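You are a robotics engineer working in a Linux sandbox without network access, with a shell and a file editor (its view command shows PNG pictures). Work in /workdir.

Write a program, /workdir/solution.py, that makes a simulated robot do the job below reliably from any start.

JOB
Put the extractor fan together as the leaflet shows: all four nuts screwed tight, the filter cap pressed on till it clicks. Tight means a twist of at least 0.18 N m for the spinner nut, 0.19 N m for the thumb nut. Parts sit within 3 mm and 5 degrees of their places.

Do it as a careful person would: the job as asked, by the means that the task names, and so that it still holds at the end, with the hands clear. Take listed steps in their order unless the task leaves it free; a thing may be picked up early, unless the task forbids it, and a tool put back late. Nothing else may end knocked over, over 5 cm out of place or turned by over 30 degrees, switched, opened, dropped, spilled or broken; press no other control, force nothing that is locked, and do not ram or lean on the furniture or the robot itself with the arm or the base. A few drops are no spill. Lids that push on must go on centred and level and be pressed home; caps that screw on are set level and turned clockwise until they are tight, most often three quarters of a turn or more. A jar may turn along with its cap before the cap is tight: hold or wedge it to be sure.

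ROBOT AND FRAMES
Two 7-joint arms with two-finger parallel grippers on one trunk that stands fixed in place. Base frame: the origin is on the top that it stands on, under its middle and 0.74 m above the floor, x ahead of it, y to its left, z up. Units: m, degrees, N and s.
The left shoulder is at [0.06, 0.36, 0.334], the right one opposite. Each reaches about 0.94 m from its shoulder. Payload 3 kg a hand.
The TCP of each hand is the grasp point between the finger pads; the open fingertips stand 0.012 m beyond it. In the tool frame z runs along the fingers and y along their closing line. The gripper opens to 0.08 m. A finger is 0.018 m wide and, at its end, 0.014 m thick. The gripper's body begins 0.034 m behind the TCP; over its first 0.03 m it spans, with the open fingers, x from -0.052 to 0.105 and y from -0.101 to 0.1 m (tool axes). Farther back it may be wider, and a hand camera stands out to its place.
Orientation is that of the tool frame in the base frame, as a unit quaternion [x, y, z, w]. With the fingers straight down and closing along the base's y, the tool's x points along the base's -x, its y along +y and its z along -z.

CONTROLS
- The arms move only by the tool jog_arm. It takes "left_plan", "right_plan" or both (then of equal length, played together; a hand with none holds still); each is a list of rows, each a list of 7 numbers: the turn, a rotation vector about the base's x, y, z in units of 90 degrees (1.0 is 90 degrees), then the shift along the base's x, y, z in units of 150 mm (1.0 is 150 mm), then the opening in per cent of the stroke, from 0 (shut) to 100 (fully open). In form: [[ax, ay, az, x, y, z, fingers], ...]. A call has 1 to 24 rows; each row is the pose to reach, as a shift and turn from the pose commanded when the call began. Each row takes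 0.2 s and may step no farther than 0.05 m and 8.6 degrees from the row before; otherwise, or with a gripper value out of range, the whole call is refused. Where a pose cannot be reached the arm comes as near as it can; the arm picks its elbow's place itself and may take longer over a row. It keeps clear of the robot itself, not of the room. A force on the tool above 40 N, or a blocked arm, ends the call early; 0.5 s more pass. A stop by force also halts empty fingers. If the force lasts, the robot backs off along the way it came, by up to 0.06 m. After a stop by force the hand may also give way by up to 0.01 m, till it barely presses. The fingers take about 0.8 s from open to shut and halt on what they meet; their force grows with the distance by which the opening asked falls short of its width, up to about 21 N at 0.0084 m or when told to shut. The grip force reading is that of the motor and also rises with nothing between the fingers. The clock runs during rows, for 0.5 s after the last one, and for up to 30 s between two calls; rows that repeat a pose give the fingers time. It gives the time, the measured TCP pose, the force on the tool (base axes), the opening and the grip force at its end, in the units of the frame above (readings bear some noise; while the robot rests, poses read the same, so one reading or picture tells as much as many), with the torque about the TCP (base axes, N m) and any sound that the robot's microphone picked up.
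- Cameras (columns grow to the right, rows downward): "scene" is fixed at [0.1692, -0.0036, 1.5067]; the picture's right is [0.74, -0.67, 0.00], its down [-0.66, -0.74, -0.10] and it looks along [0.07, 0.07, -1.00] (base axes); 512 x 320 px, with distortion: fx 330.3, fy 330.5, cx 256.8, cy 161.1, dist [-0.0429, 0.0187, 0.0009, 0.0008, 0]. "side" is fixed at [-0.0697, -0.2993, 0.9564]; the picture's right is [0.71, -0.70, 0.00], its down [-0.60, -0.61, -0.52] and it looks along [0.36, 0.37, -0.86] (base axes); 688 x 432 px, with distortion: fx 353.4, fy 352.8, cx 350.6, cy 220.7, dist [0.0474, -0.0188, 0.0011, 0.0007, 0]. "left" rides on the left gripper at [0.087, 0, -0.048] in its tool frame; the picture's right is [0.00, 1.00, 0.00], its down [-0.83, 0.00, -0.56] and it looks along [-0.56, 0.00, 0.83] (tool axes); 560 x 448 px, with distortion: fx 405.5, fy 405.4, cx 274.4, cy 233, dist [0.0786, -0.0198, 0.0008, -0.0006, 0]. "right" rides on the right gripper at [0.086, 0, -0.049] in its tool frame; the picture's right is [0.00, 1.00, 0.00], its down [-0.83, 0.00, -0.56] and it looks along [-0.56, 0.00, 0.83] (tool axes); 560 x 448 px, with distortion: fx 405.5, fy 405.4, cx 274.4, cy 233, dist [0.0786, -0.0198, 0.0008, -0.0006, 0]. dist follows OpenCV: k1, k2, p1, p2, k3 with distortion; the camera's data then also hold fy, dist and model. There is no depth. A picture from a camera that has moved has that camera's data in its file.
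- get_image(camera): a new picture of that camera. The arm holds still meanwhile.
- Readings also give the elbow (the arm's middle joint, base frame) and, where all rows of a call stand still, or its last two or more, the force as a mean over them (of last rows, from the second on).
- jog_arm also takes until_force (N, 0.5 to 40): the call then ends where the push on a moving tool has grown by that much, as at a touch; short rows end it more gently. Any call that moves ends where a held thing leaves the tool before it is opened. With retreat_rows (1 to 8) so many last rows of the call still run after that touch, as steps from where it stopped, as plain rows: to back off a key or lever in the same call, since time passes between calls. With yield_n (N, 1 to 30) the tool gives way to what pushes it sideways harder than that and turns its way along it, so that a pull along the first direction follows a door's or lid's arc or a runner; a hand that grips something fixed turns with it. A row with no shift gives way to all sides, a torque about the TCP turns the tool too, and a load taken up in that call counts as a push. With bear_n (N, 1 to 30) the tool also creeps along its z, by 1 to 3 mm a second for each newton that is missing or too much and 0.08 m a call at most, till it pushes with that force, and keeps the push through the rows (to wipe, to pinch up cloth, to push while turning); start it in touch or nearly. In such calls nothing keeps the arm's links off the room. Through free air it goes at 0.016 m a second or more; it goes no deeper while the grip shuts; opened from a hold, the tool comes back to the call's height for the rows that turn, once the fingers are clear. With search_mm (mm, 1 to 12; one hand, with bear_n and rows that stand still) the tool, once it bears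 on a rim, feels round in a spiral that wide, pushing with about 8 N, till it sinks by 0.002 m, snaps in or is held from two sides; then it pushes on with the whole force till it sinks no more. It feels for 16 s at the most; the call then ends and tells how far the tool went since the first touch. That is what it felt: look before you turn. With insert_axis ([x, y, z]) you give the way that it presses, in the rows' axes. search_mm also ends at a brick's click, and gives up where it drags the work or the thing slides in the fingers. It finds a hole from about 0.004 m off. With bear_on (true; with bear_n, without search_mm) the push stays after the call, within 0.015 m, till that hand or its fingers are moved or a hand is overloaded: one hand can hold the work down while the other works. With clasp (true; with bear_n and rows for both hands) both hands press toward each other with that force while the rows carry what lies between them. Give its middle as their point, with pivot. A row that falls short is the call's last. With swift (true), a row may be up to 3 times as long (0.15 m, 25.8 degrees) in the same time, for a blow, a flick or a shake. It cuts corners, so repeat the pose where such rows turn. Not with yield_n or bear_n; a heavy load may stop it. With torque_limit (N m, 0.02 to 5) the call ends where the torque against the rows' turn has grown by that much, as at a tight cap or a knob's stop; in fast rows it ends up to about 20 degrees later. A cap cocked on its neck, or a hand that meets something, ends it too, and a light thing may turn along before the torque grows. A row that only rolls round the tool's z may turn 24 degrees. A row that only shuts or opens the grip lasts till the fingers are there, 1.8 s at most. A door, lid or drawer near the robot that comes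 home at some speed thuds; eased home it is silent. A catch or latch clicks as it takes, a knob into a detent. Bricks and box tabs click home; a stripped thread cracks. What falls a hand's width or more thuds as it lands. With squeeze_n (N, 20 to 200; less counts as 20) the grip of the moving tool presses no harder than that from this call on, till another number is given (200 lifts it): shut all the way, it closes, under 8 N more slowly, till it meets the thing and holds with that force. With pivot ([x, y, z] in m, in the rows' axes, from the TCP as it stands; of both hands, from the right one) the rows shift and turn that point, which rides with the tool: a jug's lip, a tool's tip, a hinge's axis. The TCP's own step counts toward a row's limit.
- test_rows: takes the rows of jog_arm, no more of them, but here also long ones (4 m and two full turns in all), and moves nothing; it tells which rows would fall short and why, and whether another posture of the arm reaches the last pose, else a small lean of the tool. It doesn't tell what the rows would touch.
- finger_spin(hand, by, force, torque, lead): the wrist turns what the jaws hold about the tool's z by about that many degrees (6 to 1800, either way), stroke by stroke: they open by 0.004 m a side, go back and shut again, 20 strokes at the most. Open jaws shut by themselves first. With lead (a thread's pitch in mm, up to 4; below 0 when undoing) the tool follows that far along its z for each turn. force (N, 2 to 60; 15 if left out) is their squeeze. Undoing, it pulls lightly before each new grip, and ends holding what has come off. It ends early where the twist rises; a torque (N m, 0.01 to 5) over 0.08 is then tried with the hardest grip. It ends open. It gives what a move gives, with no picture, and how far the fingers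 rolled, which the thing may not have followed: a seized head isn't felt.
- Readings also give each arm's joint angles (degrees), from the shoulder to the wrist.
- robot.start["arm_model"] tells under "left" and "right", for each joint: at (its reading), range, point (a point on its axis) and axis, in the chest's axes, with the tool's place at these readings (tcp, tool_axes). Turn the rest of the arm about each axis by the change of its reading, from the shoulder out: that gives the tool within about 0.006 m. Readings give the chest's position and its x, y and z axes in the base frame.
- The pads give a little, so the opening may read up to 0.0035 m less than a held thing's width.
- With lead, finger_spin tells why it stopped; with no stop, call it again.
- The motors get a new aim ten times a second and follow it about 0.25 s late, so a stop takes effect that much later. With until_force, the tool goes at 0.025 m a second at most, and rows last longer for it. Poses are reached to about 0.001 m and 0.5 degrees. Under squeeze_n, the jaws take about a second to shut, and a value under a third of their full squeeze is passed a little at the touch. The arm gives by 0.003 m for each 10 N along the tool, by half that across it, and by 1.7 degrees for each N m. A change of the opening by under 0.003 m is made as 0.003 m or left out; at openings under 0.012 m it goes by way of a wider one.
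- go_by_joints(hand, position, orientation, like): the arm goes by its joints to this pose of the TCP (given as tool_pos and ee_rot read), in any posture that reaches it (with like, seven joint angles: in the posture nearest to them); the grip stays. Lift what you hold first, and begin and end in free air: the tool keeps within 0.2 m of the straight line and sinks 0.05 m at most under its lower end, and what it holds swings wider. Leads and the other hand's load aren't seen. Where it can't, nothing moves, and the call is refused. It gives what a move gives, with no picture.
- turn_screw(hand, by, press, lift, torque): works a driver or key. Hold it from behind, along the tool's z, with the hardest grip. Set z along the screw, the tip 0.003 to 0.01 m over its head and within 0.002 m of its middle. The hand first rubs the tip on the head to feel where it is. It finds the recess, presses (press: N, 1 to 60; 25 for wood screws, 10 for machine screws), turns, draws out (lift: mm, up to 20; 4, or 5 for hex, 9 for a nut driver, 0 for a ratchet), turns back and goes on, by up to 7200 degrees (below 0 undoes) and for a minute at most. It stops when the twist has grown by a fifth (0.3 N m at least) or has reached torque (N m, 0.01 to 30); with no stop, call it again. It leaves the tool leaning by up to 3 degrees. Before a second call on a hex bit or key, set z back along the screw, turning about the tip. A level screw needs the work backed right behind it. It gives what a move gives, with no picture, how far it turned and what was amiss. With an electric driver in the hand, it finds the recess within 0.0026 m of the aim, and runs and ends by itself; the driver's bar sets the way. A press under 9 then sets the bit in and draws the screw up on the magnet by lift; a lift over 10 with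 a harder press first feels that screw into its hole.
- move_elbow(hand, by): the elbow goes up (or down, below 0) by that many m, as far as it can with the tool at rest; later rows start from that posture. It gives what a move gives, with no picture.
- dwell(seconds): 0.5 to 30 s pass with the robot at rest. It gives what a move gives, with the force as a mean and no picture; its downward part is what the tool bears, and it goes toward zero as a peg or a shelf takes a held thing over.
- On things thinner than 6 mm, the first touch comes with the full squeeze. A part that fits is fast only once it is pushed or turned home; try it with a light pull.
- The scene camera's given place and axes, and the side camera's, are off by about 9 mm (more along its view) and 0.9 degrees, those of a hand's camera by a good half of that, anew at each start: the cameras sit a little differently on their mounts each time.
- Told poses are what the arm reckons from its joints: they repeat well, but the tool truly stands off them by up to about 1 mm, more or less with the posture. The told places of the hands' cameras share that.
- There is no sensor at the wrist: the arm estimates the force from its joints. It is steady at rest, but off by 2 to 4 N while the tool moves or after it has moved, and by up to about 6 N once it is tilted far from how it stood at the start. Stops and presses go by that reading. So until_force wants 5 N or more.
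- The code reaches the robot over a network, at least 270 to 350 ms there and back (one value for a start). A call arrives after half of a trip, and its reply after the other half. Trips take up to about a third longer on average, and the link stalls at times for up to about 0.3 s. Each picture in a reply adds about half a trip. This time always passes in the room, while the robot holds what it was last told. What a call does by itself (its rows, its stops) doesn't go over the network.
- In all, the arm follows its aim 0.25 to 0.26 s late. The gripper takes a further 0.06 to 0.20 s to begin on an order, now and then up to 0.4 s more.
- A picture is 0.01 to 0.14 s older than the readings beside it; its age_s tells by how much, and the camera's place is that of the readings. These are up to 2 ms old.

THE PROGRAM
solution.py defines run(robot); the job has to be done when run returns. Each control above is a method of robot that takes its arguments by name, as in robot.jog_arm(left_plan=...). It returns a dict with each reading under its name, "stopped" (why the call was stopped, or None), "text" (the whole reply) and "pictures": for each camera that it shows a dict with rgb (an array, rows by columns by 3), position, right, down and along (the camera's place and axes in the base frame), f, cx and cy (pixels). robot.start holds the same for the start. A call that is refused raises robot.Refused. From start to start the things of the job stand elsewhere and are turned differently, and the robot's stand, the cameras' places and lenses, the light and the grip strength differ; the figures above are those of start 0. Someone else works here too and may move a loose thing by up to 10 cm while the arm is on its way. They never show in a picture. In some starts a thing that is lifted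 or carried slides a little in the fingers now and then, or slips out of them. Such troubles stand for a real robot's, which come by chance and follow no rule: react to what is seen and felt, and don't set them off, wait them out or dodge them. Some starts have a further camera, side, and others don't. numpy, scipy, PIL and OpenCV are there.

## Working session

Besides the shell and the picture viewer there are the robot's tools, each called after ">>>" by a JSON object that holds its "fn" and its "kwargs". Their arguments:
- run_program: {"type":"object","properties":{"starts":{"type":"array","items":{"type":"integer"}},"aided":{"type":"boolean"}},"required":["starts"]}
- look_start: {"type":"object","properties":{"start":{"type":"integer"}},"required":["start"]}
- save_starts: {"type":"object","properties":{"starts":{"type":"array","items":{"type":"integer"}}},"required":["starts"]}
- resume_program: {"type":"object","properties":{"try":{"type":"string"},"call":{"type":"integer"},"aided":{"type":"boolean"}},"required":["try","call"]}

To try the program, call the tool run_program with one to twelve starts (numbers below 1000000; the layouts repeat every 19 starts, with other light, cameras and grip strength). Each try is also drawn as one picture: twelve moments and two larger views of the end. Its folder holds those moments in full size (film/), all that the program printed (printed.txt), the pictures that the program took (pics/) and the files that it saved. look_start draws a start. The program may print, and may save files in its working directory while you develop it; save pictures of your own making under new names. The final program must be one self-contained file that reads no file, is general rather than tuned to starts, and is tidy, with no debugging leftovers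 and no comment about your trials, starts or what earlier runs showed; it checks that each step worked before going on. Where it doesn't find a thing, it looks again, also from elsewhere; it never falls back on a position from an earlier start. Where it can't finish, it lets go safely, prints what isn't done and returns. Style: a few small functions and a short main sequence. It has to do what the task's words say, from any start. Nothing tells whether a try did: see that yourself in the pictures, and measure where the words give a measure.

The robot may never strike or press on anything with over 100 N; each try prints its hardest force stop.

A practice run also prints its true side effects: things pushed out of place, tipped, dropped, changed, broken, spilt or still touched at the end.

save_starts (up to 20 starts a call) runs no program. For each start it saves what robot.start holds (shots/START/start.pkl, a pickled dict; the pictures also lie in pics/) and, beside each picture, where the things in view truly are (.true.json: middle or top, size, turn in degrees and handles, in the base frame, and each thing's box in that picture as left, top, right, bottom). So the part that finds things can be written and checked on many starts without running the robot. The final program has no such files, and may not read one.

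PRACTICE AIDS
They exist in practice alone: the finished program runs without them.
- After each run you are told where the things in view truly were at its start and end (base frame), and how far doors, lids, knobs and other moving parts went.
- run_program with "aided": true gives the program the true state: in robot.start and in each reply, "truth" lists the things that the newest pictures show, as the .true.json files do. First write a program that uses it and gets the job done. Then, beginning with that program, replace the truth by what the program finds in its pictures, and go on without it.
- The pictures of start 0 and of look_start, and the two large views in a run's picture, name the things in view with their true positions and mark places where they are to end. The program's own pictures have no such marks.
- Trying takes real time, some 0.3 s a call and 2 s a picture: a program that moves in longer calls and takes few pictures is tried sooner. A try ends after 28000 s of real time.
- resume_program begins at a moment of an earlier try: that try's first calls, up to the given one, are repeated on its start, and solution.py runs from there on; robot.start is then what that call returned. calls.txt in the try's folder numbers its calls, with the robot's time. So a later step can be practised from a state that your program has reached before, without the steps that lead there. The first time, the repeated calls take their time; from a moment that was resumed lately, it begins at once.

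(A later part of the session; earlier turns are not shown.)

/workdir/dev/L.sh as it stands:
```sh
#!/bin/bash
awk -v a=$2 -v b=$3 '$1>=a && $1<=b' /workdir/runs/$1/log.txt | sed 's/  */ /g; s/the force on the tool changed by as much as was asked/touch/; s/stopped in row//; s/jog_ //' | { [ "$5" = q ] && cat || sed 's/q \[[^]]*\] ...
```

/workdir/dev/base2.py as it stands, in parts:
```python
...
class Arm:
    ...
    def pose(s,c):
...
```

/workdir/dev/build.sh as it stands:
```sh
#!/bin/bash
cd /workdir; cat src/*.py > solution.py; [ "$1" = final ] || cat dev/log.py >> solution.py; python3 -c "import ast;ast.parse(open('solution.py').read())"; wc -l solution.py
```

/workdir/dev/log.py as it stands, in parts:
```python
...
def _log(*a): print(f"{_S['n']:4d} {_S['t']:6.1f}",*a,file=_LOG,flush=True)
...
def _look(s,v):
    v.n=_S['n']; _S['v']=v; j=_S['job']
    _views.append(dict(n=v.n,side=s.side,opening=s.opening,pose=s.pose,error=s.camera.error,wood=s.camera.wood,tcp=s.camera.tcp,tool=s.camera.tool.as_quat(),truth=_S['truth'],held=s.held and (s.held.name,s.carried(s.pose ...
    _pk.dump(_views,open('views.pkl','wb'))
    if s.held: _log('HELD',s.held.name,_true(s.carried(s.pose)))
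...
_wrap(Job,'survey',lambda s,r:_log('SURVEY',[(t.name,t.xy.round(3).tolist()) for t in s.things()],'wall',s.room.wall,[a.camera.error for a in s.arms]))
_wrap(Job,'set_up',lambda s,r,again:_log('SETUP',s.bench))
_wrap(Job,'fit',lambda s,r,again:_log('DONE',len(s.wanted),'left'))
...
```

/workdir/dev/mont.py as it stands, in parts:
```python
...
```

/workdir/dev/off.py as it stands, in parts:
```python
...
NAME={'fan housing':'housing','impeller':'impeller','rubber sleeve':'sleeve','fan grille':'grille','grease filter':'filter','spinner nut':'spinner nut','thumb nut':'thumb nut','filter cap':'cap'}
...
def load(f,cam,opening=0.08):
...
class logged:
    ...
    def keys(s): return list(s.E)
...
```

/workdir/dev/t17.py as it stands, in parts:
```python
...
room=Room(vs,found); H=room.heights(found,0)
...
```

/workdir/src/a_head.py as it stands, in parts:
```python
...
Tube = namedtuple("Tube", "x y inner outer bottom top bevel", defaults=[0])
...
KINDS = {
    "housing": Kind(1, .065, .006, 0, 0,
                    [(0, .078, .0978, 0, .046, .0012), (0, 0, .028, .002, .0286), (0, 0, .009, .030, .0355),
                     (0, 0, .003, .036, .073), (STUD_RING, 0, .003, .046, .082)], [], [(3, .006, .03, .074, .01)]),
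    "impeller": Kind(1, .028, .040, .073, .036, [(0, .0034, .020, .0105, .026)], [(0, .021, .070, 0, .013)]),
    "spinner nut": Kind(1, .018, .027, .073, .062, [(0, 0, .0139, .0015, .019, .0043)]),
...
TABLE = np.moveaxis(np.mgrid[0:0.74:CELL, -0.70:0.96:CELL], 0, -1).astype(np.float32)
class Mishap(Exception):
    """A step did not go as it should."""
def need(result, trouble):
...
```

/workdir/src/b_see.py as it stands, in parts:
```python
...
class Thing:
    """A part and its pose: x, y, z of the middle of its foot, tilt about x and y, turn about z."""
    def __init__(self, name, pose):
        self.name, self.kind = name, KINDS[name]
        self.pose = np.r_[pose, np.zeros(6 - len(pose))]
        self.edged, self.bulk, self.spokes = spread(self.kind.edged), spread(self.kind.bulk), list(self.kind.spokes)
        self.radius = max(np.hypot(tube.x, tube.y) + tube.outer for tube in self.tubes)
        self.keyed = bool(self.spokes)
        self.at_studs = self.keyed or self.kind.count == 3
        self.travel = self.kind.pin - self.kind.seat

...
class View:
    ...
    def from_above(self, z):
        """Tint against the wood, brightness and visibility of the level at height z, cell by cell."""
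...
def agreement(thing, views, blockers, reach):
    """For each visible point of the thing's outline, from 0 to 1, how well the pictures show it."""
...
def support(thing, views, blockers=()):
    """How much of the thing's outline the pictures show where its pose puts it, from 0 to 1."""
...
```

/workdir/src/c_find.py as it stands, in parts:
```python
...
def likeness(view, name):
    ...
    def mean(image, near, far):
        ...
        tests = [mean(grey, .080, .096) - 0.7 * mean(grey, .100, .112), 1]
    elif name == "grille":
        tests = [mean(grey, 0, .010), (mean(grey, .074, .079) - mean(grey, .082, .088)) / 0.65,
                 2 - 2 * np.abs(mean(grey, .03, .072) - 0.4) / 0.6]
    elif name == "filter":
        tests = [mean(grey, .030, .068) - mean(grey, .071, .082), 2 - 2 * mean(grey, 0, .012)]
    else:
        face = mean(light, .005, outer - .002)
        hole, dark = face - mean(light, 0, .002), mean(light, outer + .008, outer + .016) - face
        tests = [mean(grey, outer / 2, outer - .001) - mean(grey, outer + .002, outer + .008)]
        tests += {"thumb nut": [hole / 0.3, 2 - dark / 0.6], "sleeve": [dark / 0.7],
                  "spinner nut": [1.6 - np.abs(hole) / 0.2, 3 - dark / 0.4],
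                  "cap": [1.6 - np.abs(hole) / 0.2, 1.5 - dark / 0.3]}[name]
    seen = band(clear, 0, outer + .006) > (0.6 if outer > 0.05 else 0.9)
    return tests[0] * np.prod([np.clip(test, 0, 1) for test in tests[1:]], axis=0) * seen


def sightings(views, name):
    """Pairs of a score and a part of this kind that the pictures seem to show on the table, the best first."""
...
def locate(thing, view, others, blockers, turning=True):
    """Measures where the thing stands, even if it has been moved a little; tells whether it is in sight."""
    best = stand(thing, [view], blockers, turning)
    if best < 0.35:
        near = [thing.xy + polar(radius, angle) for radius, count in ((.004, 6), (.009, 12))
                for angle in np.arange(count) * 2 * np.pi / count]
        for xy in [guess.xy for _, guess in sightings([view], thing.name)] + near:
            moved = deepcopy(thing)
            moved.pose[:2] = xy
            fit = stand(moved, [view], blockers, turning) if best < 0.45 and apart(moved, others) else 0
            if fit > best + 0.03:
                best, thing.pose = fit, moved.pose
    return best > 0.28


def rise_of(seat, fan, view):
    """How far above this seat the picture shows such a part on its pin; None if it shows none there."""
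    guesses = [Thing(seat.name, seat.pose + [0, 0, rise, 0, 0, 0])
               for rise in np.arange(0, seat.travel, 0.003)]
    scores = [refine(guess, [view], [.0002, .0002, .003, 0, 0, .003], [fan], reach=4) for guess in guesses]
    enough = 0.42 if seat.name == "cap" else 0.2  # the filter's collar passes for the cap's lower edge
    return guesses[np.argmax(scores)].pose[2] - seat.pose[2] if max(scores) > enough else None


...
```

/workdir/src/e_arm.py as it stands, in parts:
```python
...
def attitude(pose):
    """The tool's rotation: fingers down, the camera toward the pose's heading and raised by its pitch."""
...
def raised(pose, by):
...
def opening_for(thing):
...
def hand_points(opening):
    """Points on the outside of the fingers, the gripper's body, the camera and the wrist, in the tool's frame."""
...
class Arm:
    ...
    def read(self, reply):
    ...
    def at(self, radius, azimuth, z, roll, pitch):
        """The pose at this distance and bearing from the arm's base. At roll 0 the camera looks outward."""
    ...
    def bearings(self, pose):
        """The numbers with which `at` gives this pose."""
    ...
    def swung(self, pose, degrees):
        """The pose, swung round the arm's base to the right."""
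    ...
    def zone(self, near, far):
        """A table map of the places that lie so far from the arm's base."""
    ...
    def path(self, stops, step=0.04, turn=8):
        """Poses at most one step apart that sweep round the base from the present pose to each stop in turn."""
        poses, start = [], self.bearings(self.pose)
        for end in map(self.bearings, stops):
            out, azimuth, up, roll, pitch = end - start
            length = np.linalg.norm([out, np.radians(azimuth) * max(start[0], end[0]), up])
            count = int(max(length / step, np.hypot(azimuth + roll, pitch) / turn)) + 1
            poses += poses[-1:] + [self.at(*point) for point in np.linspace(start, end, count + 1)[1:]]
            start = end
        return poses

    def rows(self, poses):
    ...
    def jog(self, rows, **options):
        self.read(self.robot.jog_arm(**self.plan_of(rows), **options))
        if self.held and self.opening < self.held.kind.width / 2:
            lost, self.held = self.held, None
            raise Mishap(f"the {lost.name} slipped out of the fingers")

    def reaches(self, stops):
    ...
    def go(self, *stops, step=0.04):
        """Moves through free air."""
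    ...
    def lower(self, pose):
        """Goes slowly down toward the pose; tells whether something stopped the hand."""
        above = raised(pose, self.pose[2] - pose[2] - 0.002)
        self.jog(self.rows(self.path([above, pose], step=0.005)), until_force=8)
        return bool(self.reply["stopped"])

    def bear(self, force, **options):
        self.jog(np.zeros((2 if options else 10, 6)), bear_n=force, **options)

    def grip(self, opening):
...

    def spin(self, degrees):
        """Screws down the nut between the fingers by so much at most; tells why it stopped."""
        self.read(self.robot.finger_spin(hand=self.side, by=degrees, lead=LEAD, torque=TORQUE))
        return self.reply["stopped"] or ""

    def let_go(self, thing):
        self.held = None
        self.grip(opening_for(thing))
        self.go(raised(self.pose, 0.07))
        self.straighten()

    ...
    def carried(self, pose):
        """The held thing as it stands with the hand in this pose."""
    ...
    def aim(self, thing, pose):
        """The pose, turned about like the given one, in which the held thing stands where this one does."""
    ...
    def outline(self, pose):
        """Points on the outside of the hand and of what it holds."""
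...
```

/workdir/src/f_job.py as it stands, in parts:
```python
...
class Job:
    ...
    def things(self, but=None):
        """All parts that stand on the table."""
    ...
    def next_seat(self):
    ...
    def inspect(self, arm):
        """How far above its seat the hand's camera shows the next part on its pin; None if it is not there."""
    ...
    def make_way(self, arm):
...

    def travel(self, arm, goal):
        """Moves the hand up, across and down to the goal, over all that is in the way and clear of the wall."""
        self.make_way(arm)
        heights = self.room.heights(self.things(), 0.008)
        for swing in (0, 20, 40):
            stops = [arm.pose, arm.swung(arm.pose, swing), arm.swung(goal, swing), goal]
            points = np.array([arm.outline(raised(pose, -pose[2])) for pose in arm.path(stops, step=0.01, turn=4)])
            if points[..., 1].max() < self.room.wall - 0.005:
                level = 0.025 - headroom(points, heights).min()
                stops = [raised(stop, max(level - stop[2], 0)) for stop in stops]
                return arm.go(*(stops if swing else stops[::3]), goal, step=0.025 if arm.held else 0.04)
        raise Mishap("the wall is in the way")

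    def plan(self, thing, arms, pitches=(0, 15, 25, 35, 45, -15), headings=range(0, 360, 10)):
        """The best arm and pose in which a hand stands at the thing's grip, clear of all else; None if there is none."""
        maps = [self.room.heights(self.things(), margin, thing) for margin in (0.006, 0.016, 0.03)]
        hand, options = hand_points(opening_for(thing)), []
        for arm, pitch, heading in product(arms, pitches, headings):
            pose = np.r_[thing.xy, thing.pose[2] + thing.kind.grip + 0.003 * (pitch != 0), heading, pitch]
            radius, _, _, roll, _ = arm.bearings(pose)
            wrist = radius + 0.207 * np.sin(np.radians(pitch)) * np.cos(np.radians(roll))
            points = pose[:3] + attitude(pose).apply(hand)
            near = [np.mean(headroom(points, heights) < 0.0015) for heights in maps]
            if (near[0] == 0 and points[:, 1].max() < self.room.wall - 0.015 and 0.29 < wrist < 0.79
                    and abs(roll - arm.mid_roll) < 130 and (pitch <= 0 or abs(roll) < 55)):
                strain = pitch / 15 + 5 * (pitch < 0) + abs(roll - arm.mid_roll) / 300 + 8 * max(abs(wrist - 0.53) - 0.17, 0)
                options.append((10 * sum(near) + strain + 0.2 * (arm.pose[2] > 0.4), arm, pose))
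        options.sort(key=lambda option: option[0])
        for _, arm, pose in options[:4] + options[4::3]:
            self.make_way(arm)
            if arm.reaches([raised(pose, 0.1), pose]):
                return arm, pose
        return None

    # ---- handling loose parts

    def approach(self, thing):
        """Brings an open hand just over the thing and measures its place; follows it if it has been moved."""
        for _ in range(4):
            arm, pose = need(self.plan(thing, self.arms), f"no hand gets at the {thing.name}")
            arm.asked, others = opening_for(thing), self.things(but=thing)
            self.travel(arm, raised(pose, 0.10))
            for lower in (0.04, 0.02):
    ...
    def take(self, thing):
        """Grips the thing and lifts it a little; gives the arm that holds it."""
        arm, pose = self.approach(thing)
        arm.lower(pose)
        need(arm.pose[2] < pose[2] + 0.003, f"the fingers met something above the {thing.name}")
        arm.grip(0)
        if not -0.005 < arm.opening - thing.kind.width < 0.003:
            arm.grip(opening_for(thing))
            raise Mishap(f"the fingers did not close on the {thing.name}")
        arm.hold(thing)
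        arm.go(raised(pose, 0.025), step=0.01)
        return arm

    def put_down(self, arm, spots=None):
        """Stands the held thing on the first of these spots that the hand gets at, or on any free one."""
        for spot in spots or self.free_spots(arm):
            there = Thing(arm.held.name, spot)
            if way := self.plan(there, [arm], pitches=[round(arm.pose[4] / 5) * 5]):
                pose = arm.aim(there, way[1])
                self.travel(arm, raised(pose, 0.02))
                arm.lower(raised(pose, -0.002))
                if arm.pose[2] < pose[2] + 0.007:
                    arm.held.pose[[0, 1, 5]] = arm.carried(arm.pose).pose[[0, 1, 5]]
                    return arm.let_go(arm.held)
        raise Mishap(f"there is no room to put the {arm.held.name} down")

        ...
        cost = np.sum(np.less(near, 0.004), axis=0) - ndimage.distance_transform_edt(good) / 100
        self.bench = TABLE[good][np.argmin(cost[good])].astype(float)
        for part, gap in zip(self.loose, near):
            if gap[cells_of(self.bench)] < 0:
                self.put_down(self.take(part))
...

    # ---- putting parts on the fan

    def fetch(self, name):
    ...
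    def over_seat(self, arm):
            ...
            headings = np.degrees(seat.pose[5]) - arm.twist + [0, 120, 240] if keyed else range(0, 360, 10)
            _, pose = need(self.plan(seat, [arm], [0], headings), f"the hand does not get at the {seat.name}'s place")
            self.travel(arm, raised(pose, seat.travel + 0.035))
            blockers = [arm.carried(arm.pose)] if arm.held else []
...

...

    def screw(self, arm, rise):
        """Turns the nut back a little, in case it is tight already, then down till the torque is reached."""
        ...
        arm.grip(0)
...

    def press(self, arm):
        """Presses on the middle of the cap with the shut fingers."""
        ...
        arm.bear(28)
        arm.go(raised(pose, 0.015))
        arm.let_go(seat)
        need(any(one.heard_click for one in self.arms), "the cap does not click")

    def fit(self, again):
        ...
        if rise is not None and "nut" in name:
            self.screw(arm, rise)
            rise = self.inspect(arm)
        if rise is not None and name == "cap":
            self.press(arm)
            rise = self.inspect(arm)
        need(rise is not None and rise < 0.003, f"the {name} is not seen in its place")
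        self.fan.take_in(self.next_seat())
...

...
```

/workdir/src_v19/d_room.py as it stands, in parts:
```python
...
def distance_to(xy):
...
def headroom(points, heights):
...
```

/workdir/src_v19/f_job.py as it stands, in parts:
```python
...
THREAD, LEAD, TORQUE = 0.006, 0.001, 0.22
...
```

```bash
cd /workdir; cat > dev/t22.py <<'E'
exec(open('/workdir/dev/off.py').read())
V=logged('runs/021_start51'); K=V.keys()
ims=[V[k].shot['rgb'][...,::-1] for k in K[:9]]
cv2.imwrite('tmp/a.png',np.vstack([np.hstack(ims[i:i+3]) for i in (0,3,6)]))
E
python3 dev/t22.py; python3 - <<'E'
import pickle,collections,glob
R=sum((pickle.load(open(f,'rb')) for f in glob.glob('/workdir/tmp/t21_*.pkl')),[])
out=collections.defaultdict(list)
for s,n,name,sc,k,xy in R:
    if k=='false' and sc>0.25: out[name,tuple((xy/0.02).round()*0.02)].append(round(sc,2))
for k,v in sorted(out.items()): print(k[0],[round(float(x),2) for x in k[1]],len(v),max(v))
E
```

```text
cap [0.22, -0.5] 3 0.58
cap [0.22, -0.4] 15 0.67
cap [0.22, -0.38] 5 0.55
cap [0.22, -0.32] 2 0.39
cap [0.22, -0.3] 9 0.46
sleeve [0.24, 0.0] 1 0.25
sleeve [0.36, -0.12] 1 0.28
sleeve [0.38, -0.64] 1 0.25
sleeve [0.38, -0.54] 3 0.26
sleeve [0.44, -0.08] 1 0.27
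spinner nut [0.28, 0.1] 1 0.25
spinner nut [0.36, -0.56] 3 0.36
spinner nut [0.36, -0.46] 4 0.29
spinner nut [0.36, -0.36] 6 0.3
spinner nut [0.38, -0.64] 20 0.38
spinner nut [0.38, -0.54] 8 0.36
thumb nut [0.12, 0.44] 1 0.3
thumb nut [0.14, 0.5] 1 0.34
thumb nut [0.2, 0.54] 2 0.3
thumb nut [0.2, 0.64] 3 0.29
thumb nut [0.22, -0.02] 1 0.25
thumb nut [0.22, 0.52] 3 0.32
thumb nut [0.24, 0.62] 2 0.29
thumb nut [0.26, 0.4] 1 0.31
thumb nut [0.36, -0.56] 2 0.38
thumb nut [0.36, -0.46] 14 0.41
thumb nut [0.36, -0.36] 8 0.42
```

View /workdir/tmp/a.png

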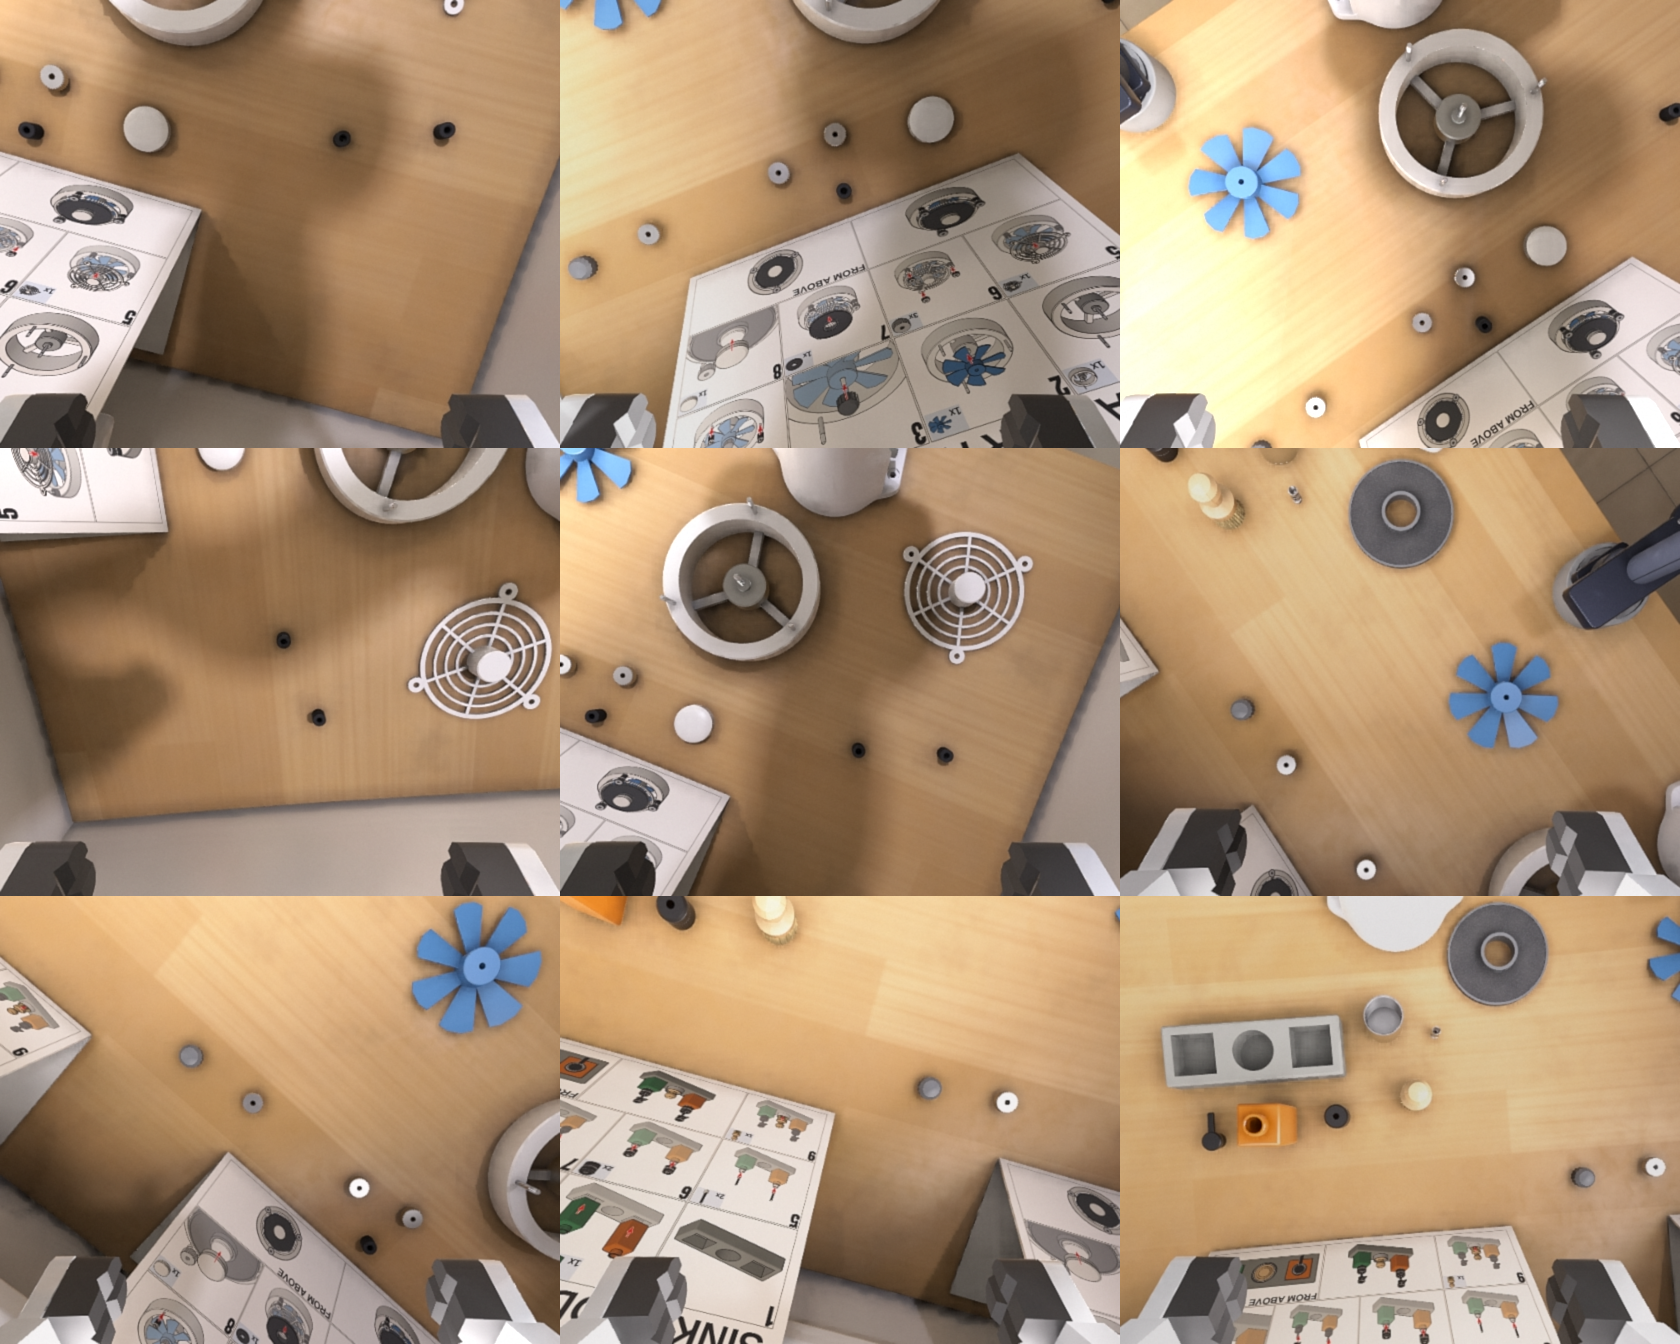

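```bash
cd /workdir; cat > dev/t23.py <<'E'
exec(open('/workdir/dev/off.py').read())
import re,collections
R=[]
def feats(view,th):
    name=th.name
    _, _, outer, _, top, *_ = KINDS[name].edged[0]
    tint, light, clear = view.from_above(top * {"sleeve": 0.5, "spinner nut": 0.75}.get(name, 1))
    d=distance_to(th.xy)
    if clear[d<outer+.006].mean()<0.9: return None
    m=lambda im,a,b: im[(d>=a)&(d<=b)&(clear>.5)].mean()
    face=m(light,.005,outer-.002)
    return dict(dark=m(light,outer+.008,outer+.016)-face,hole=face-m(light,0,.002),std=light[d<outer-.004].std(),tint=m(tint,.004,outer-.002),sup=support(th,[view]))
for s in sys.argv[2:]:
    V=logged(f'runs/{s}'); K=V.keys()
    views=[V[k] for k in K[:9]]
    T={}
    for v in views:
        for t in v.e['truth']:
            if t['name'] in NAME: T[t['name'],tuple(np.round(t['centre'],2))]=t
    T=list(T.values())
    for name in ('cap','spinner nut','thumb nut','sleeve'):
        for sc,th in sightings(views,name):
            d=[(np.linalg.norm(th.xy-t['centre'][:2]),NAME[t['name']],t['foot_top_z'][0]) for t in T]
            mine=[x for x in d if x[1]==name and x[0]<0.015 and x[2]<0.01]
            other=[x for x in d if x[0]<Thing(x[1],[0,0]).radius+th.radius-0.02]
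            if mine or (not other and sc>0.25):
                R.append((s,name,sc,bool(mine),th.xy.round(3),[f for f in (feats(v,th) for v in views) if f]))
pickle.dump(R,open(f'tmp/t23_{sys.argv[1]}.pkl','wb'))
E
(python3 dev/t23.py a 021_start{46,49,50,51,52,53} 019_start{42,43,44} & python3 dev/t23.py b 021_start{54,55,56,57,59,60} 019_start{45,47,48}; wait) 2>&1 | tail; python3 - <<'E'
import pickle,collections,glob,numpy as np
R=sum((pickle.load(open(f,'rb')) for f in glob.glob('/workdir/tmp/t23_*.pkl')),[])
out=collections.defaultdict(list)
for s,name,sc,k,xy,F in R: out[name,k].append((sc,s[-2:],xy,F))
for k in sorted(out):
    L=out[k]; print(k,len(L),'score',np.percentile([l[0] for l in L],[0,10,50,90,100]).round(2),'views',np.percentile([len(l[3]) for l in L],[0,50,100]))
    for f in ('dark','hole','std','tint','sup'):
        print('    ',f,np.percentile([np.median([x[f] for x in l[3]]) for l in L if l[3]],[0,10,50,90,100]).round(2))
E
```

```text
('cap', False) 19 score [0.25 0.28 0.4  0.57 0.6 ] views [1. 1. 2.]
     dark [-0.48 -0.35 -0.07  0.06  0.09]
     hole [-0.2  -0.17 -0.08 -0.02 -0.  ]
     std [0.11 0.12 0.19 0.26 0.31]
     tint [0.43 0.43 0.56 0.63 0.67]
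     sup [0.26 0.32 0.54 0.81 0.83]
('cap', True) 18 score [0.67 0.67 0.74 0.81 0.84] views [2. 3. 5.]
     dark [-0.64 -0.59 -0.55 -0.48 -0.46]
     hole [-0.02 -0.02 -0.01 -0.    0.02]
     std [0.02 0.03 0.04 0.05 0.07]
     tint [0.46 0.47 0.49 0.55 0.57]
     sup [0.67 0.67 0.72 0.77 0.8 ]
('sleeve', False) 1 score [0.25 0.25 0.25 0.25 0.25] views [1. 1. 1.]
     dark [0.72 0.72 0.72 0.72 0.72]
     hole [-0.01 -0.01 -0.01 -0.01 -0.01]
     std [0.01 0.01 0.01 0.01 0.01]
     tint [0.51 0.51 0.51 0.51 0.51]
     sup [0.32 0.32 0.32 0.32 0.32]
('sleeve', True) 54 score [0.57 0.64 0.75 0.8  0.83] views [2. 4. 6.]
     dark [0.95 1.04 1.12 1.25 1.38]
     hole [-0.22 -0.17  0.27  0.62  0.84]
     std [0.21 0.27 0.35 0.4  0.48]
     tint [0.44 0.46 0.49 0.53 0.55]
     sup [0.58 0.66 0.73 0.77 0.79]
('spinner nut', False) 19 score [0.26 0.26 0.32 0.35 0.36] views [1. 1. 3.]
     dark [0.37 0.41 0.62 0.79 0.83]
     hole [-0.24 -0.04 -0.    0.27  0.49]
     std [0.01 0.02 0.04 0.35 0.38]
     tint [0.41 0.43 0.5  0.53 0.56]
     sup [0.31 0.34 0.41 0.45 0.46]
('spinner nut', True) 18 score [0.32 0.41 0.58 0.74 0.76] views [2. 5. 6.]
     dark [0.05 0.07 0.12 0.2  0.22]
     hole [-0.22 -0.12 -0.09 -0.06 -0.06]
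     std [0.05 0.06 0.08 0.09 0.1 ]
     tint [0.51 0.52 0.55 0.57 0.58]
     sup [0.32 0.39 0.59 0.72 0.73]
('thumb nut', False) 18 score [0.25 0.27 0.31 0.4  0.42] views [1.  1.5 3. ]
     dark [-0.51 -0.33  0.43  0.75  0.8 ]
     hole [-0.06  0.11  0.26  0.79  1.05]
     std [0.2  0.24 0.35 0.41 0.45]
     tint [0.42 0.44 0.52 0.56 0.59]
     sup [0.18 0.29 0.4  0.46 0.49]
('thumb nut', True) 54 score [0.48 0.58 0.64 0.71 0.77] views [2. 5. 6.]
     dark [-0.62 -0.51 -0.24 -0.09  0.02]
     hole [0.6  0.7  0.87 1.04 1.26]
     std [0.17 0.2  0.25 0.3  0.35]
     tint [0.48 0.51 0.54 0.58 0.61]
     sup [0.38 0.55 0.62 0.66 0.69]
```

```bash
cd /workdir; bash dev/L.sh 021_start52 62 65 200;  bash dev/L.sh 021_start52 421 426 230; bash dev/L.sh 021_start60 79 83 230; bash dev/L.sh 021_start60 364 368 230;  bash dev/L.sh 021_start60 454 458 230; grep -B5 "slipped" runs/019_start42/log.txt | sed 's/  */ /g;s/q \[[^]]*\]//' | cut -c1-200
```

```text
 62 160.2 . r [0.3796 0.0352 0.0166] w 0.025 F [-0.8, -0.2, -0.5]  
 63 161.6 . r [0.3791 0.0345 0.0408] w 0.025 F [0.7, -1.8, 0.7]  
 64 161.6 PLAN thumb nut ('right', array([ 0.556, 27.672, 0.016, 42.328, 0. ]))
 65 165.7 r [ 0.553 -0.102 0.0372] w 0.0 F [-0.3, -2.3, 0.1]  [' 14 (right hand): the held thing left the tool']
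 65 165.7 MISHAP the thumb nut slipped out of the fingers

 421 1495.3 l {'until_force': 8} [ 0.3441 -0.2308 0.0202] w 0.067 F [2.4, 1.0, -0.4]  
 422 1497.3 . l [ 0.3442 -0.2307 0.0203] w 0.0491 F [2.4, 1.2, -0.3]  
 423 1498.7 . l [ 0.3438 -0.2303 0.0459] w 0.0491 F [1.7, -0.1, -1.3]  
 424 1498.7 PLAN filter ('left', array([ 0.438, -43.374, 0.092, -46.626, 0. ]))
 425 1501.5 l [ 0.3677 -0.1577 0.1443] w 0.0391 F [1.8, 0.2, -1.1]  ['heard: thud', ' 9 (left hand): the held thing left the tool']
 425 1501.5 MISHAP the left arm did not get through:  9 (left hand): the held thing left the tool; the commanded pose is now the measured one
 426 1502.8 . l [ 0.3672 -0.1574 0.1946] w 0.0 F [1.8, 0.3, -1.2]  
 426 1502.8 MISHAP the filter slipped out of the fingers

 79 195.5 r {'until_force': 8} [0.2666 0.2249 0.0648] w 0.0241 F [0.5, 1.2, 1.3]  
 80 197.1 . r [0.2663 0.2248 0.0648] w 0.0058 F [-0.8, 0.3, 1.1]  
 81 198.5 . r [0.2677 0.224 0.0899] w 0.0058 F [1.7, 0.4, -11.9]  
 82 198.5 PLAN housing ('right', array([ 0.454, 52.524, 0.065, 47.476, 0. ]))
 83 201.6 r [0.3281 0.0633 0.0894] w 0.0 F [-1.0, 1.4, -0.1]  [' 10 (right hand): the held thing left the tool']
 83 201.6 MISHAP the housing slipped out of the fingers

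 364 1199.6 l {'until_force': 8} [ 0.285 -0.2204 0.015 ] w 0.0429 F [0.3, 0.3, 0.7]  
 365 1201.0 . l [ 0.2852 -0.2204 0.0152] w 0.0246 F [0.2, 0.3, 0.8]  
 366 1202.4 . l [ 0.2863 -0.22 0.0412] w 0.0246 F [-0.4, 0.2, -2.0]  
 367 1202.4 PLAN thumb nut ('left', array([ 0.418, -41.842, 0.087, -48.158, 0. ]))
 368 1204.5 l [ 0.288 -0.2167 0.1332] w 0.0 F [1.0, -0.2, -0.1]  [' 6 (left hand): the held thing left the tool']
 368 1204.5 MISHAP the thumb nut slipped out of the fingers

 454 1546.0 l {'until_force': 8} [0.5015 0.4687 0.0161] w 0.0667 F [0.3, -0.3, 1.5]  
 455 1548.0 . l [0.5016 0.4685 0.0157] w 0.0487 F [0.4, -0.1, 0.7]  
 456 1549.3 . l [0.5012 0.4687 0.04 ] w 0.0487 F [0.8, -0.2, 0.3]  
 457 1549.3 PLAN cap ('left', array([ 0.433, -52.836, 0.103, -47.164, 0. ]))
 458 1553.2 l [0.492 0.2535 0.1404] w 0.0061 F [-0.6, -0.3, 0.7]  ['heard: thud', ' 15 (left hand): the held thing left the tool']
 458 1553.2 MISHAP the cap slipped out of the fingers

 305 659.2 . l jog_ [0.2339 0.6537 0.0245] w 0.0578 F [0.3, -0.3, 2.1]  
 306 660.3 . l jog_ [0.2326 0.6541 0.0243] w 0.0578 F [-1.5, -0.7, 1.8]  
 307 661.4 . l jog_ [0.2338 0.654 0.024 ] w 0.0578 F [-0.9, -0.3, 1.5]  
 308 663.1 . l jog_ [0.2338 0.654 0.0239] w 0.0393 F [-1.0, 0.1, 1.6]  
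 309 664.7 l jog_ [0.2332 0.6543 0.0492] w 0.0 F [0.1, 0.6, 0.2]  ['stopped in row 3 (left hand): the held thing left the tool']
 309 664.7 MISHAP the grille slipped out of the fingers
--
 552 1329.1 . r jog_ [0.2181 0.1747 0.0157] w 0.0425 F [0.3, -0.4, -0.1]  
 553 1331.1 . r jog_ [0.2183 0.1748 0.0166] w 0.0245 F [-0.4, -0.2, -0.2]  
 554 1332.5 . r jog_ [0.2181 0.1749 0.0405] w 0.0245 F [-0.9, -1.8, -1.0]  
 555 1332.5 PLAN thumb nut right [ 0.535 64.865 0.087 45.135 0. ]
 556 1335.6 r jog_ [0.2391 0.1607 0.1402] w 0.0 F [0.4, -0.2, -1.0]  ['heard: thud', 'stopped in row 10 (right hand): the held thing left the tool']
 556 1335.6 MISHAP the thumb nut slipped out of the fingers
```

```bash
cd /workdir; cp -r src src_v21; python3 - <<'E'
import re
def sub(f,a,b,n=1):
    s=open(f).read(); assert s.count(a)>=1,(f,a); open(f,'w').write(s.replace(a,b) if n==0 else s.replace(a,b,n))
B,C,E,F='src/b_see.py','src/c_find.py','src/e_arm.py','src/f_job.py'
sub(B,'self.travel = ','self.slide = ')
sub(C,'seat.travel','seat.slide',0); sub(F,'seat.travel','seat.slide',0)
sub(C,'''        hole, dark = face - mean(light, 0, .002), mean(light, outer + .008, outer + .016) - face
''','''        hole, dark = face - mean(light, 0, .002), mean(light, outer + .008, outer + .016) - face
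        uneven = np.sqrt(np.abs(mean(light ** 2, 0, outer - .004) - mean(light, 0, outer - .004) ** 2))
''')
sub(C,'''        tests += {"thumb nut": [hole / 0.3, 2 - dark / 0.6], "sleeve": [dark / 0.7],
                  "spinner nut": [1.6 - np.abs(hole) / 0.2, 3 - dark / 0.4],
                  "cap": [1.6 - np.abs(hole) / 0.2, 1.5 - dark / 0.3]}[name]''',
'''        tests += {"thumb nut": [hole / 0.4, 1.4 - dark / 0.4], "sleeve": [dark / 0.7],
                  "spinner nut": [2.5 - uneven / 0.1, 2 - dark / 0.3],
                  "cap": [2.2 - uneven / 0.07, 0.4 - dark / 0.4]}[name]''')
sub(C,'''            if fit > best + 0.03:
                best, thing.pose = fit, moved.pose
    return best > 0.28''','''            if fit > max(best + 0.03, 0.3):
                best, thing.pose = fit, moved.pose
    return best > 0.18''')
sub(C,'''    enough = 0.42 if seat.name == "cap" else 0.2  # the filter's collar passes for the cap's lower edge
    return guesses[np.argmax(scores)].pose[2] - seat.pose[2] if max(scores) > enough else None
''','''    best = guesses[np.argmax(scores)]
    bare, covered = agreement(fan, [view], [], 1.5), agreement(fan, [view], [best], 1.5)
    shows_through = (bare.sum() - covered.sum() + 2) / (len(bare) - len(covered) + 4)
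    return best.pose[2] - seat.pose[2] if max(scores) > max(shows_through + 0.1, 0.22) else None
''')
sub(E,'poses += poses[-1:] + [','poses += [')
sub(E,'''        if self.held and self.opening < self.held.kind.width / 2:''','''        if self.held and (self.opening < self.held.kind.width / 2 or "left the tool" in self.reply["text"]):''')
sub(E,'''        self.jog(self.rows(self.path([above, pose], step=0.005)), until_force=8)''','''        step = max((above[2] - pose[2]) / 19, 0.002)
        self.jog(self.rows([above] + list(np.linspace(above, pose, 2 + int(abs(above[2] - pose[2]) / step)))), until_force=8)''')
E
grep -n "lower(" src/*.py
```

```text
src/e_arm.py:115:    def lower(self, pose):
src/f_job.py:151:        arm.lower(pose)
src/f_job.py:168:                arm.lower(raised(pose, -0.002))
src/f_job.py:231:            need(arm.lower(raised(pose, rise - 0.006)), f"the {seat.name} found nothing to rest on")
src/f_job.py:246:        arm.lower(pose)
src/f_job.py:259:        arm.lower(pose)
```

```bash
cd /workdir; python3 - <<'E'
import re
def sub(f,a,b,n=1):
    s=open(f).read(); assert s.count(a)>=1,(f,a); open(f,'w').write(s.replace(a,b) if n==0 else s.replace(a,b,n))
def between(f,a,b,new):
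    s=open(f).read(); i=s.index(a); j=s.index(b,i); open(f,'w').write(s[:i]+new+s[j:])
B,C,E,F='src/b_see.py','src/c_find.py','src/e_arm.py','src/f_job.py'
between(E,'    def lower(self','    def bear(','''    def lower(self, pose):
        """Goes slowly down toward the pose; tells whether something stopped the hand."""
        height = self.pose[2] - pose[2] - 0.002
        poses = self.path([raised(pose, height)] * 2 + [pose], step=max(height / 15, 0.002))
        self.jog(self.rows(poses[-24:]), until_force=8)
        return bool(self.reply["stopped"])

''')
between(E,'    def spin(self','    def let_go(','''    def close_on(self, thing):
        self.grip(0)
        if not -0.005 < self.opening - thing.kind.width < 0.003:
            self.grip(opening_for(thing))
            raise Mishap(f"the fingers did not close on the {thing.name}")

    def spin(self):
        """Screws down the nut between the fingers for a while; tells whether the torque was reached.
        It is first turned back a little, since only a twist that rises is felt."""
        self.go(self.pose + [0, 0, 0, 40, 0])
        self.read(self.robot.finger_spin(hand=self.side, by=1700, lead=LEAD, torque=TORQUE))
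        return "rose to the torque" in (self.reply["stopped"] or "")

''')
between(F,'    def travel(self','    # ---- handling loose','''    def travel(self, arm, goal):
        """Moves the hand to the goal, clear of the wall and over all that is in the way, but no higher than that."""
        self.make_way(arm)
        heights, step = self.room.heights(self.things(), 0.008), 0.012 if arm.held else 0.02
        for swing in (0, 20, 40):
            route = np.array(arm.path([arm.swung(arm.pose, swing), arm.swung(goal, swing), goal], step, turn=4))
            route[1:-1, 2] = min(arm.pose[2], goal[2])
            points = np.array([arm.outline(pose) for pose in route])
            if points[..., 1].max() < self.room.wall - 0.005:
                least = route[:, 2] + np.maximum(0.025 - headroom(points, heights).min(1), 0)
                least[1:-1] = ndimage.maximum_filter1d(least[1:-1], 5)
                ahead = step * np.arange(len(route))
                route[:, 2] = (least - np.abs(ahead[:, None] - ahead)).max(1)
                return arm.go(route[0], *route[::2], route[-1], goal, step=2.1 * step)
        raise Mishap("the wall is in the way")

    def grips(self, thing, arms, among, pitches=(0, 15, 25, 35, 45, -15), headings=range(0, 360, 10)):
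        """The arms and poses, the best first, in which a hand stands at the thing's grip and clear of all else."""
        maps = [self.room.heights(among, margin, thing) for margin in (0.006, 0.016, 0.03)]
        hand, options = hand_points(opening_for(thing)), []
        for arm, pitch, heading in product(arms, pitches, headings):
            pose = np.r_[thing.xy, thing.pose[2] + thing.kind.grip + 0.003 * (pitch != 0), heading, pitch]
            radius, _, _, roll, _ = arm.bearings(pose)
            wrist = radius + 0.207 * np.sin(np.radians(pitch)) * np.cos(np.radians(roll))
            points = pose[:3] + attitude(pose).apply(hand)
            near = [np.mean(headroom(points, heights) < 0.0015) for heights in maps]
            if (near[0] == 0 and points[:, 1].max() < self.room.wall - 0.015 and 0.315 < wrist < 0.79
                    and abs(roll - arm.mid_roll) < 130 and (pitch <= 0 or abs(roll) < 55)):
                strain = pitch / 15 + 5 * (pitch < 0) + abs(roll - arm.mid_roll) / 300
                strain += 8 * max(abs(wrist - 0.53) - 0.17, 0) + 0.2 * (arm.pose[2] > 0.4)
                options.append((10 * sum(near) + strain, arm, pose))
        return [option[1:] for option in sorted(options, key=lambda option: option[0])]

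    def plan(self, thing, arms, **choices):
        """The best of the thing's grips that the arm reaches from where it is; None if there is none."""
        options = self.grips(thing, arms, self.things(), **choices)
        for arm, pose in options[:4] + options[4::3]:
            self.make_way(arm)
            if arm.reaches([raised(pose, 0.1), pose]):
                return arm, pose
        return None

    def out_of_the_way(self, part):
        """Whether the part, where it stands, leaves room for the fan and can be taken from beside it."""
        gap = np.linalg.norm(part.xy - self.bench.xy) - self.bench.radius
        return gap > max(part.radius + 0.015, 0.06) and bool(self.grips(part, self.arms, [self.bench]))

''')
sub(F,'''        arm.grip(0)
        if not -0.005 < arm.opening - thing.kind.width < 0.003:
            arm.grip(opening_for(thing))
            raise Mishap(f"the fingers did not close on the {thing.name}")
''','''        arm.close_on(thing)
''')
between(F,'    def put_down(self','    # ---- putting parts','''    def put_down(self, arm):
        """Stands the held thing on the first of its places that the hand gets at."""
        for there in [Thing("housing", self.bench.xy)] if arm.held is self.fan else self.free_places(arm):
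            if way := self.plan(there, [arm], pitches=[round(arm.pose[4] / 5) * 5]):
                pose = arm.aim(there, way[1])
                self.travel(arm, raised(pose, 0.02))
                arm.lower(raised(pose, -0.002))
                if arm.pose[2] < pose[2] + 0.007:
                    arm.held.pose[[0, 1, 5]] = arm.carried(arm.pose).pose[[0, 1, 5]]
                    return arm.let_go(arm.held)
        raise Mishap(f"there is no room to put the {arm.held.name} down")

    def free_places(self, arm):
        """The held part at places where an upright hand can take it again, the best first."""
        space = self.room.space([self.bench, *self.things()]) - arm.held.radius
        good = (space > 0.015) & arm.zone(0.34 - arm.pose[4] / 300, 0.72)
        good &= np.any([one.zone(0.34, 0.72) for one in self.arms], axis=0)
        cost = distance_to(arm.pose[:2]) - 5 * np.minimum(space, 0.07) - 4 * np.minimum(self.room.space([]), 0.13)
        spots = TABLE[good][np.argsort(cost[good])][::200][:20]
        return filter(self.out_of_the_way, (Thing(arm.held.name, spot) for spot in spots))

    def set_up(self, _again):
        """Clears a place that both hands reach all round, and stands the housing there."""
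        good = np.all([arm.zone(0.43, 0.66) for arm in self.arms], axis=0)
        good &= (self.room.space([]) > 0.13) & (self.room.heights([], 0.2) < 0.115)
        need(good.any(), "there is no room to work in")
        near = [distance_to(part.xy) < self.fan.radius + max(part.radius + 0.02, 0.065) for part in self.loose]
        cost = np.sum(near, axis=0) - ndimage.distance_transform_edt(good) / 100
        self.bench = Thing("housing", TABLE[good][np.argmin(cost[good])])
        self.bench.bulk.append(Tube(0, 0, 0, self.bench.radius + 0.005, 0, KINDS["cap"].pin))
        for part in self.loose:
            if not self.out_of_the_way(part):
                self.put_down(self.take(part))
        if np.linalg.norm(self.fan.xy - self.bench.xy) > 0.01:
            self.put_down(self.take(self.fan))

''')
sub(F,'''self.plan(seat, [arm], [0], headings), f"the hand does not get at the {seat.name}'s place")''','''self.plan(seat, [arm], pitches=[0], headings=headings), "the hand does not get at the fan")''')
between(F,'    def screw(self','    def press(','''    def screw(self, arm):
        """Turns the nut down till the torque is reached, setting the hand on it afresh for each spell of turning."""
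        for _ in range(5):
            seat = self.next_seat()
            radius, azimuth, *_ = arm.bearings(np.r_[seat.xy, 0, 0, 0])
            pose = arm.at(radius, azimuth, seat.pose[2] + 0.019, arm.mid_roll, 0)
            arm.asked = opening_for(seat)
            arm.go(raised(pose, 0.04), raised(pose, 0.04), raised(pose, 0.018))
            arm.lower(pose)
            arm.close_on(seat)
            tight = arm.spin()
            arm.let_go(seat)
            rise = self.inspect(arm)
            if tight or rise is None:
                return rise
        raise Mishap(f"the {seat.name} does not get tight")

''')
sub(F,'''        arm.go(raised(pose, 0.015))
        arm.let_go(seat)
        need(any(one.heard_click for one in self.arms), "the cap does not click")
''','''        arm.jog(arm.rows([raised(arm.pose, 0.025)]))
        arm.let_go(seat)
        need(any(one.heard_click for one in self.arms), "the cap does not click")
        return self.inspect(arm)
''')
sub(F,'''            self.screw(arm, rise)
            rise = self.inspect(arm)
        if rise is not None and name == "cap":
            self.press(arm)
            rise = self.inspect(arm)
''','''            rise = self.screw(arm)
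        if rise is not None and name == "cap":
            rise = self.press(arm)
''')
sub('dev/log.py',"bench=j.bench,","bench=j.bench and j.bench.xy,")
sub('dev/log.py',"_log('SETUP',s.bench)","_log('SETUP',s.bench.xy)")
E
cat dev/t17.py | head -40; sed -n 1,60p dev/geo2.py
```

```text
exec(open('/workdir/dev/off.py').read())
V=logged('runs/019_start49'); K=[k for k in V.keys() if 230<k<250]; vs=[V[k] for k in K][:8]; print(K)
found=identify(vs,['housing','grille','thumb nut','thumb nut','thumb nut','sleeve','cap','filter'])
room=Room(vs,found); H=room.heights(found,0)
im=cv2.applyColorMap(np.uint8(np.clip(H/0.28,0,1)**.5*255),cv2.COLORMAP_JET)[::-1,::-1]
mont([cv2.resize(im,None,fx=1.2,fy=1.2),draw(vs[0],[]),draw(vs[3],[])],'tmp/a.png',3,0.7)
print([(t['name'],t['centre'],t['size']) for t in _th(49%19) if t['centre'][1]>0.55])
exec(open('/workdir/dev/off.py').read())
def fitgeo(name,cases,free,slack=[.003,.003,.0004,.003,.003,.02],iters=3,edged=None):
    "cases: (views, pose, blockers, bulk); free: list of (tube, field) with tube -1 for the spokes"
    K=KINDS[name]; G=[list(t) for t in (edged or K.edged)]+[list(K.spokes)]
    def mk(p,g,bulk):
        t=Thing(name,p); t.edged=spread(g[:-1]); t.kind=K._replace(spokes=tuple(g[-1]))
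        t.tubes=t.edged+(spread(K.bulk) if bulk is None else bulk)
        return t
    poses=[c[1].copy() for c in cases]
    for it in range(iters):
        for k,c in enumerate(cases):
            p=poses[k].copy(); p[2:5]=c[1][2:5]; t=mk(p,G,c[3]); refine(t,c[0],slack,c[2],reach=3); poses[k]=t.pose
        for (i,j) in free:
            d=np.linspace(-1,1,7)*(0.0012 if it==0 else 0.0004); sc=[]
            for x in d:
                e=[list(t) for t in G]; e[i][j]+=x; sc.append(np.mean([support(mk(p,e,c[3]),c[0],c[2],reach=2) for p,c in zip(poses,cases)]))
            k=int(np.argmax(sc)); x=d[k]
            if 0<k<6: x+=(sc[k-1]-sc[k+1])/2/(sc[k-1]+sc[k+1]-2*sc[k])*(d[1]-d[0])
            G[i][j]+=x
        print(name,round(max(sc),3),[np.round(g,4).tolist() for g in G],'mean z',np.mean([p[2]-c[1][2] for p,c in zip(poses,cases)]).round(5),flush=True)
    return G,poses
```

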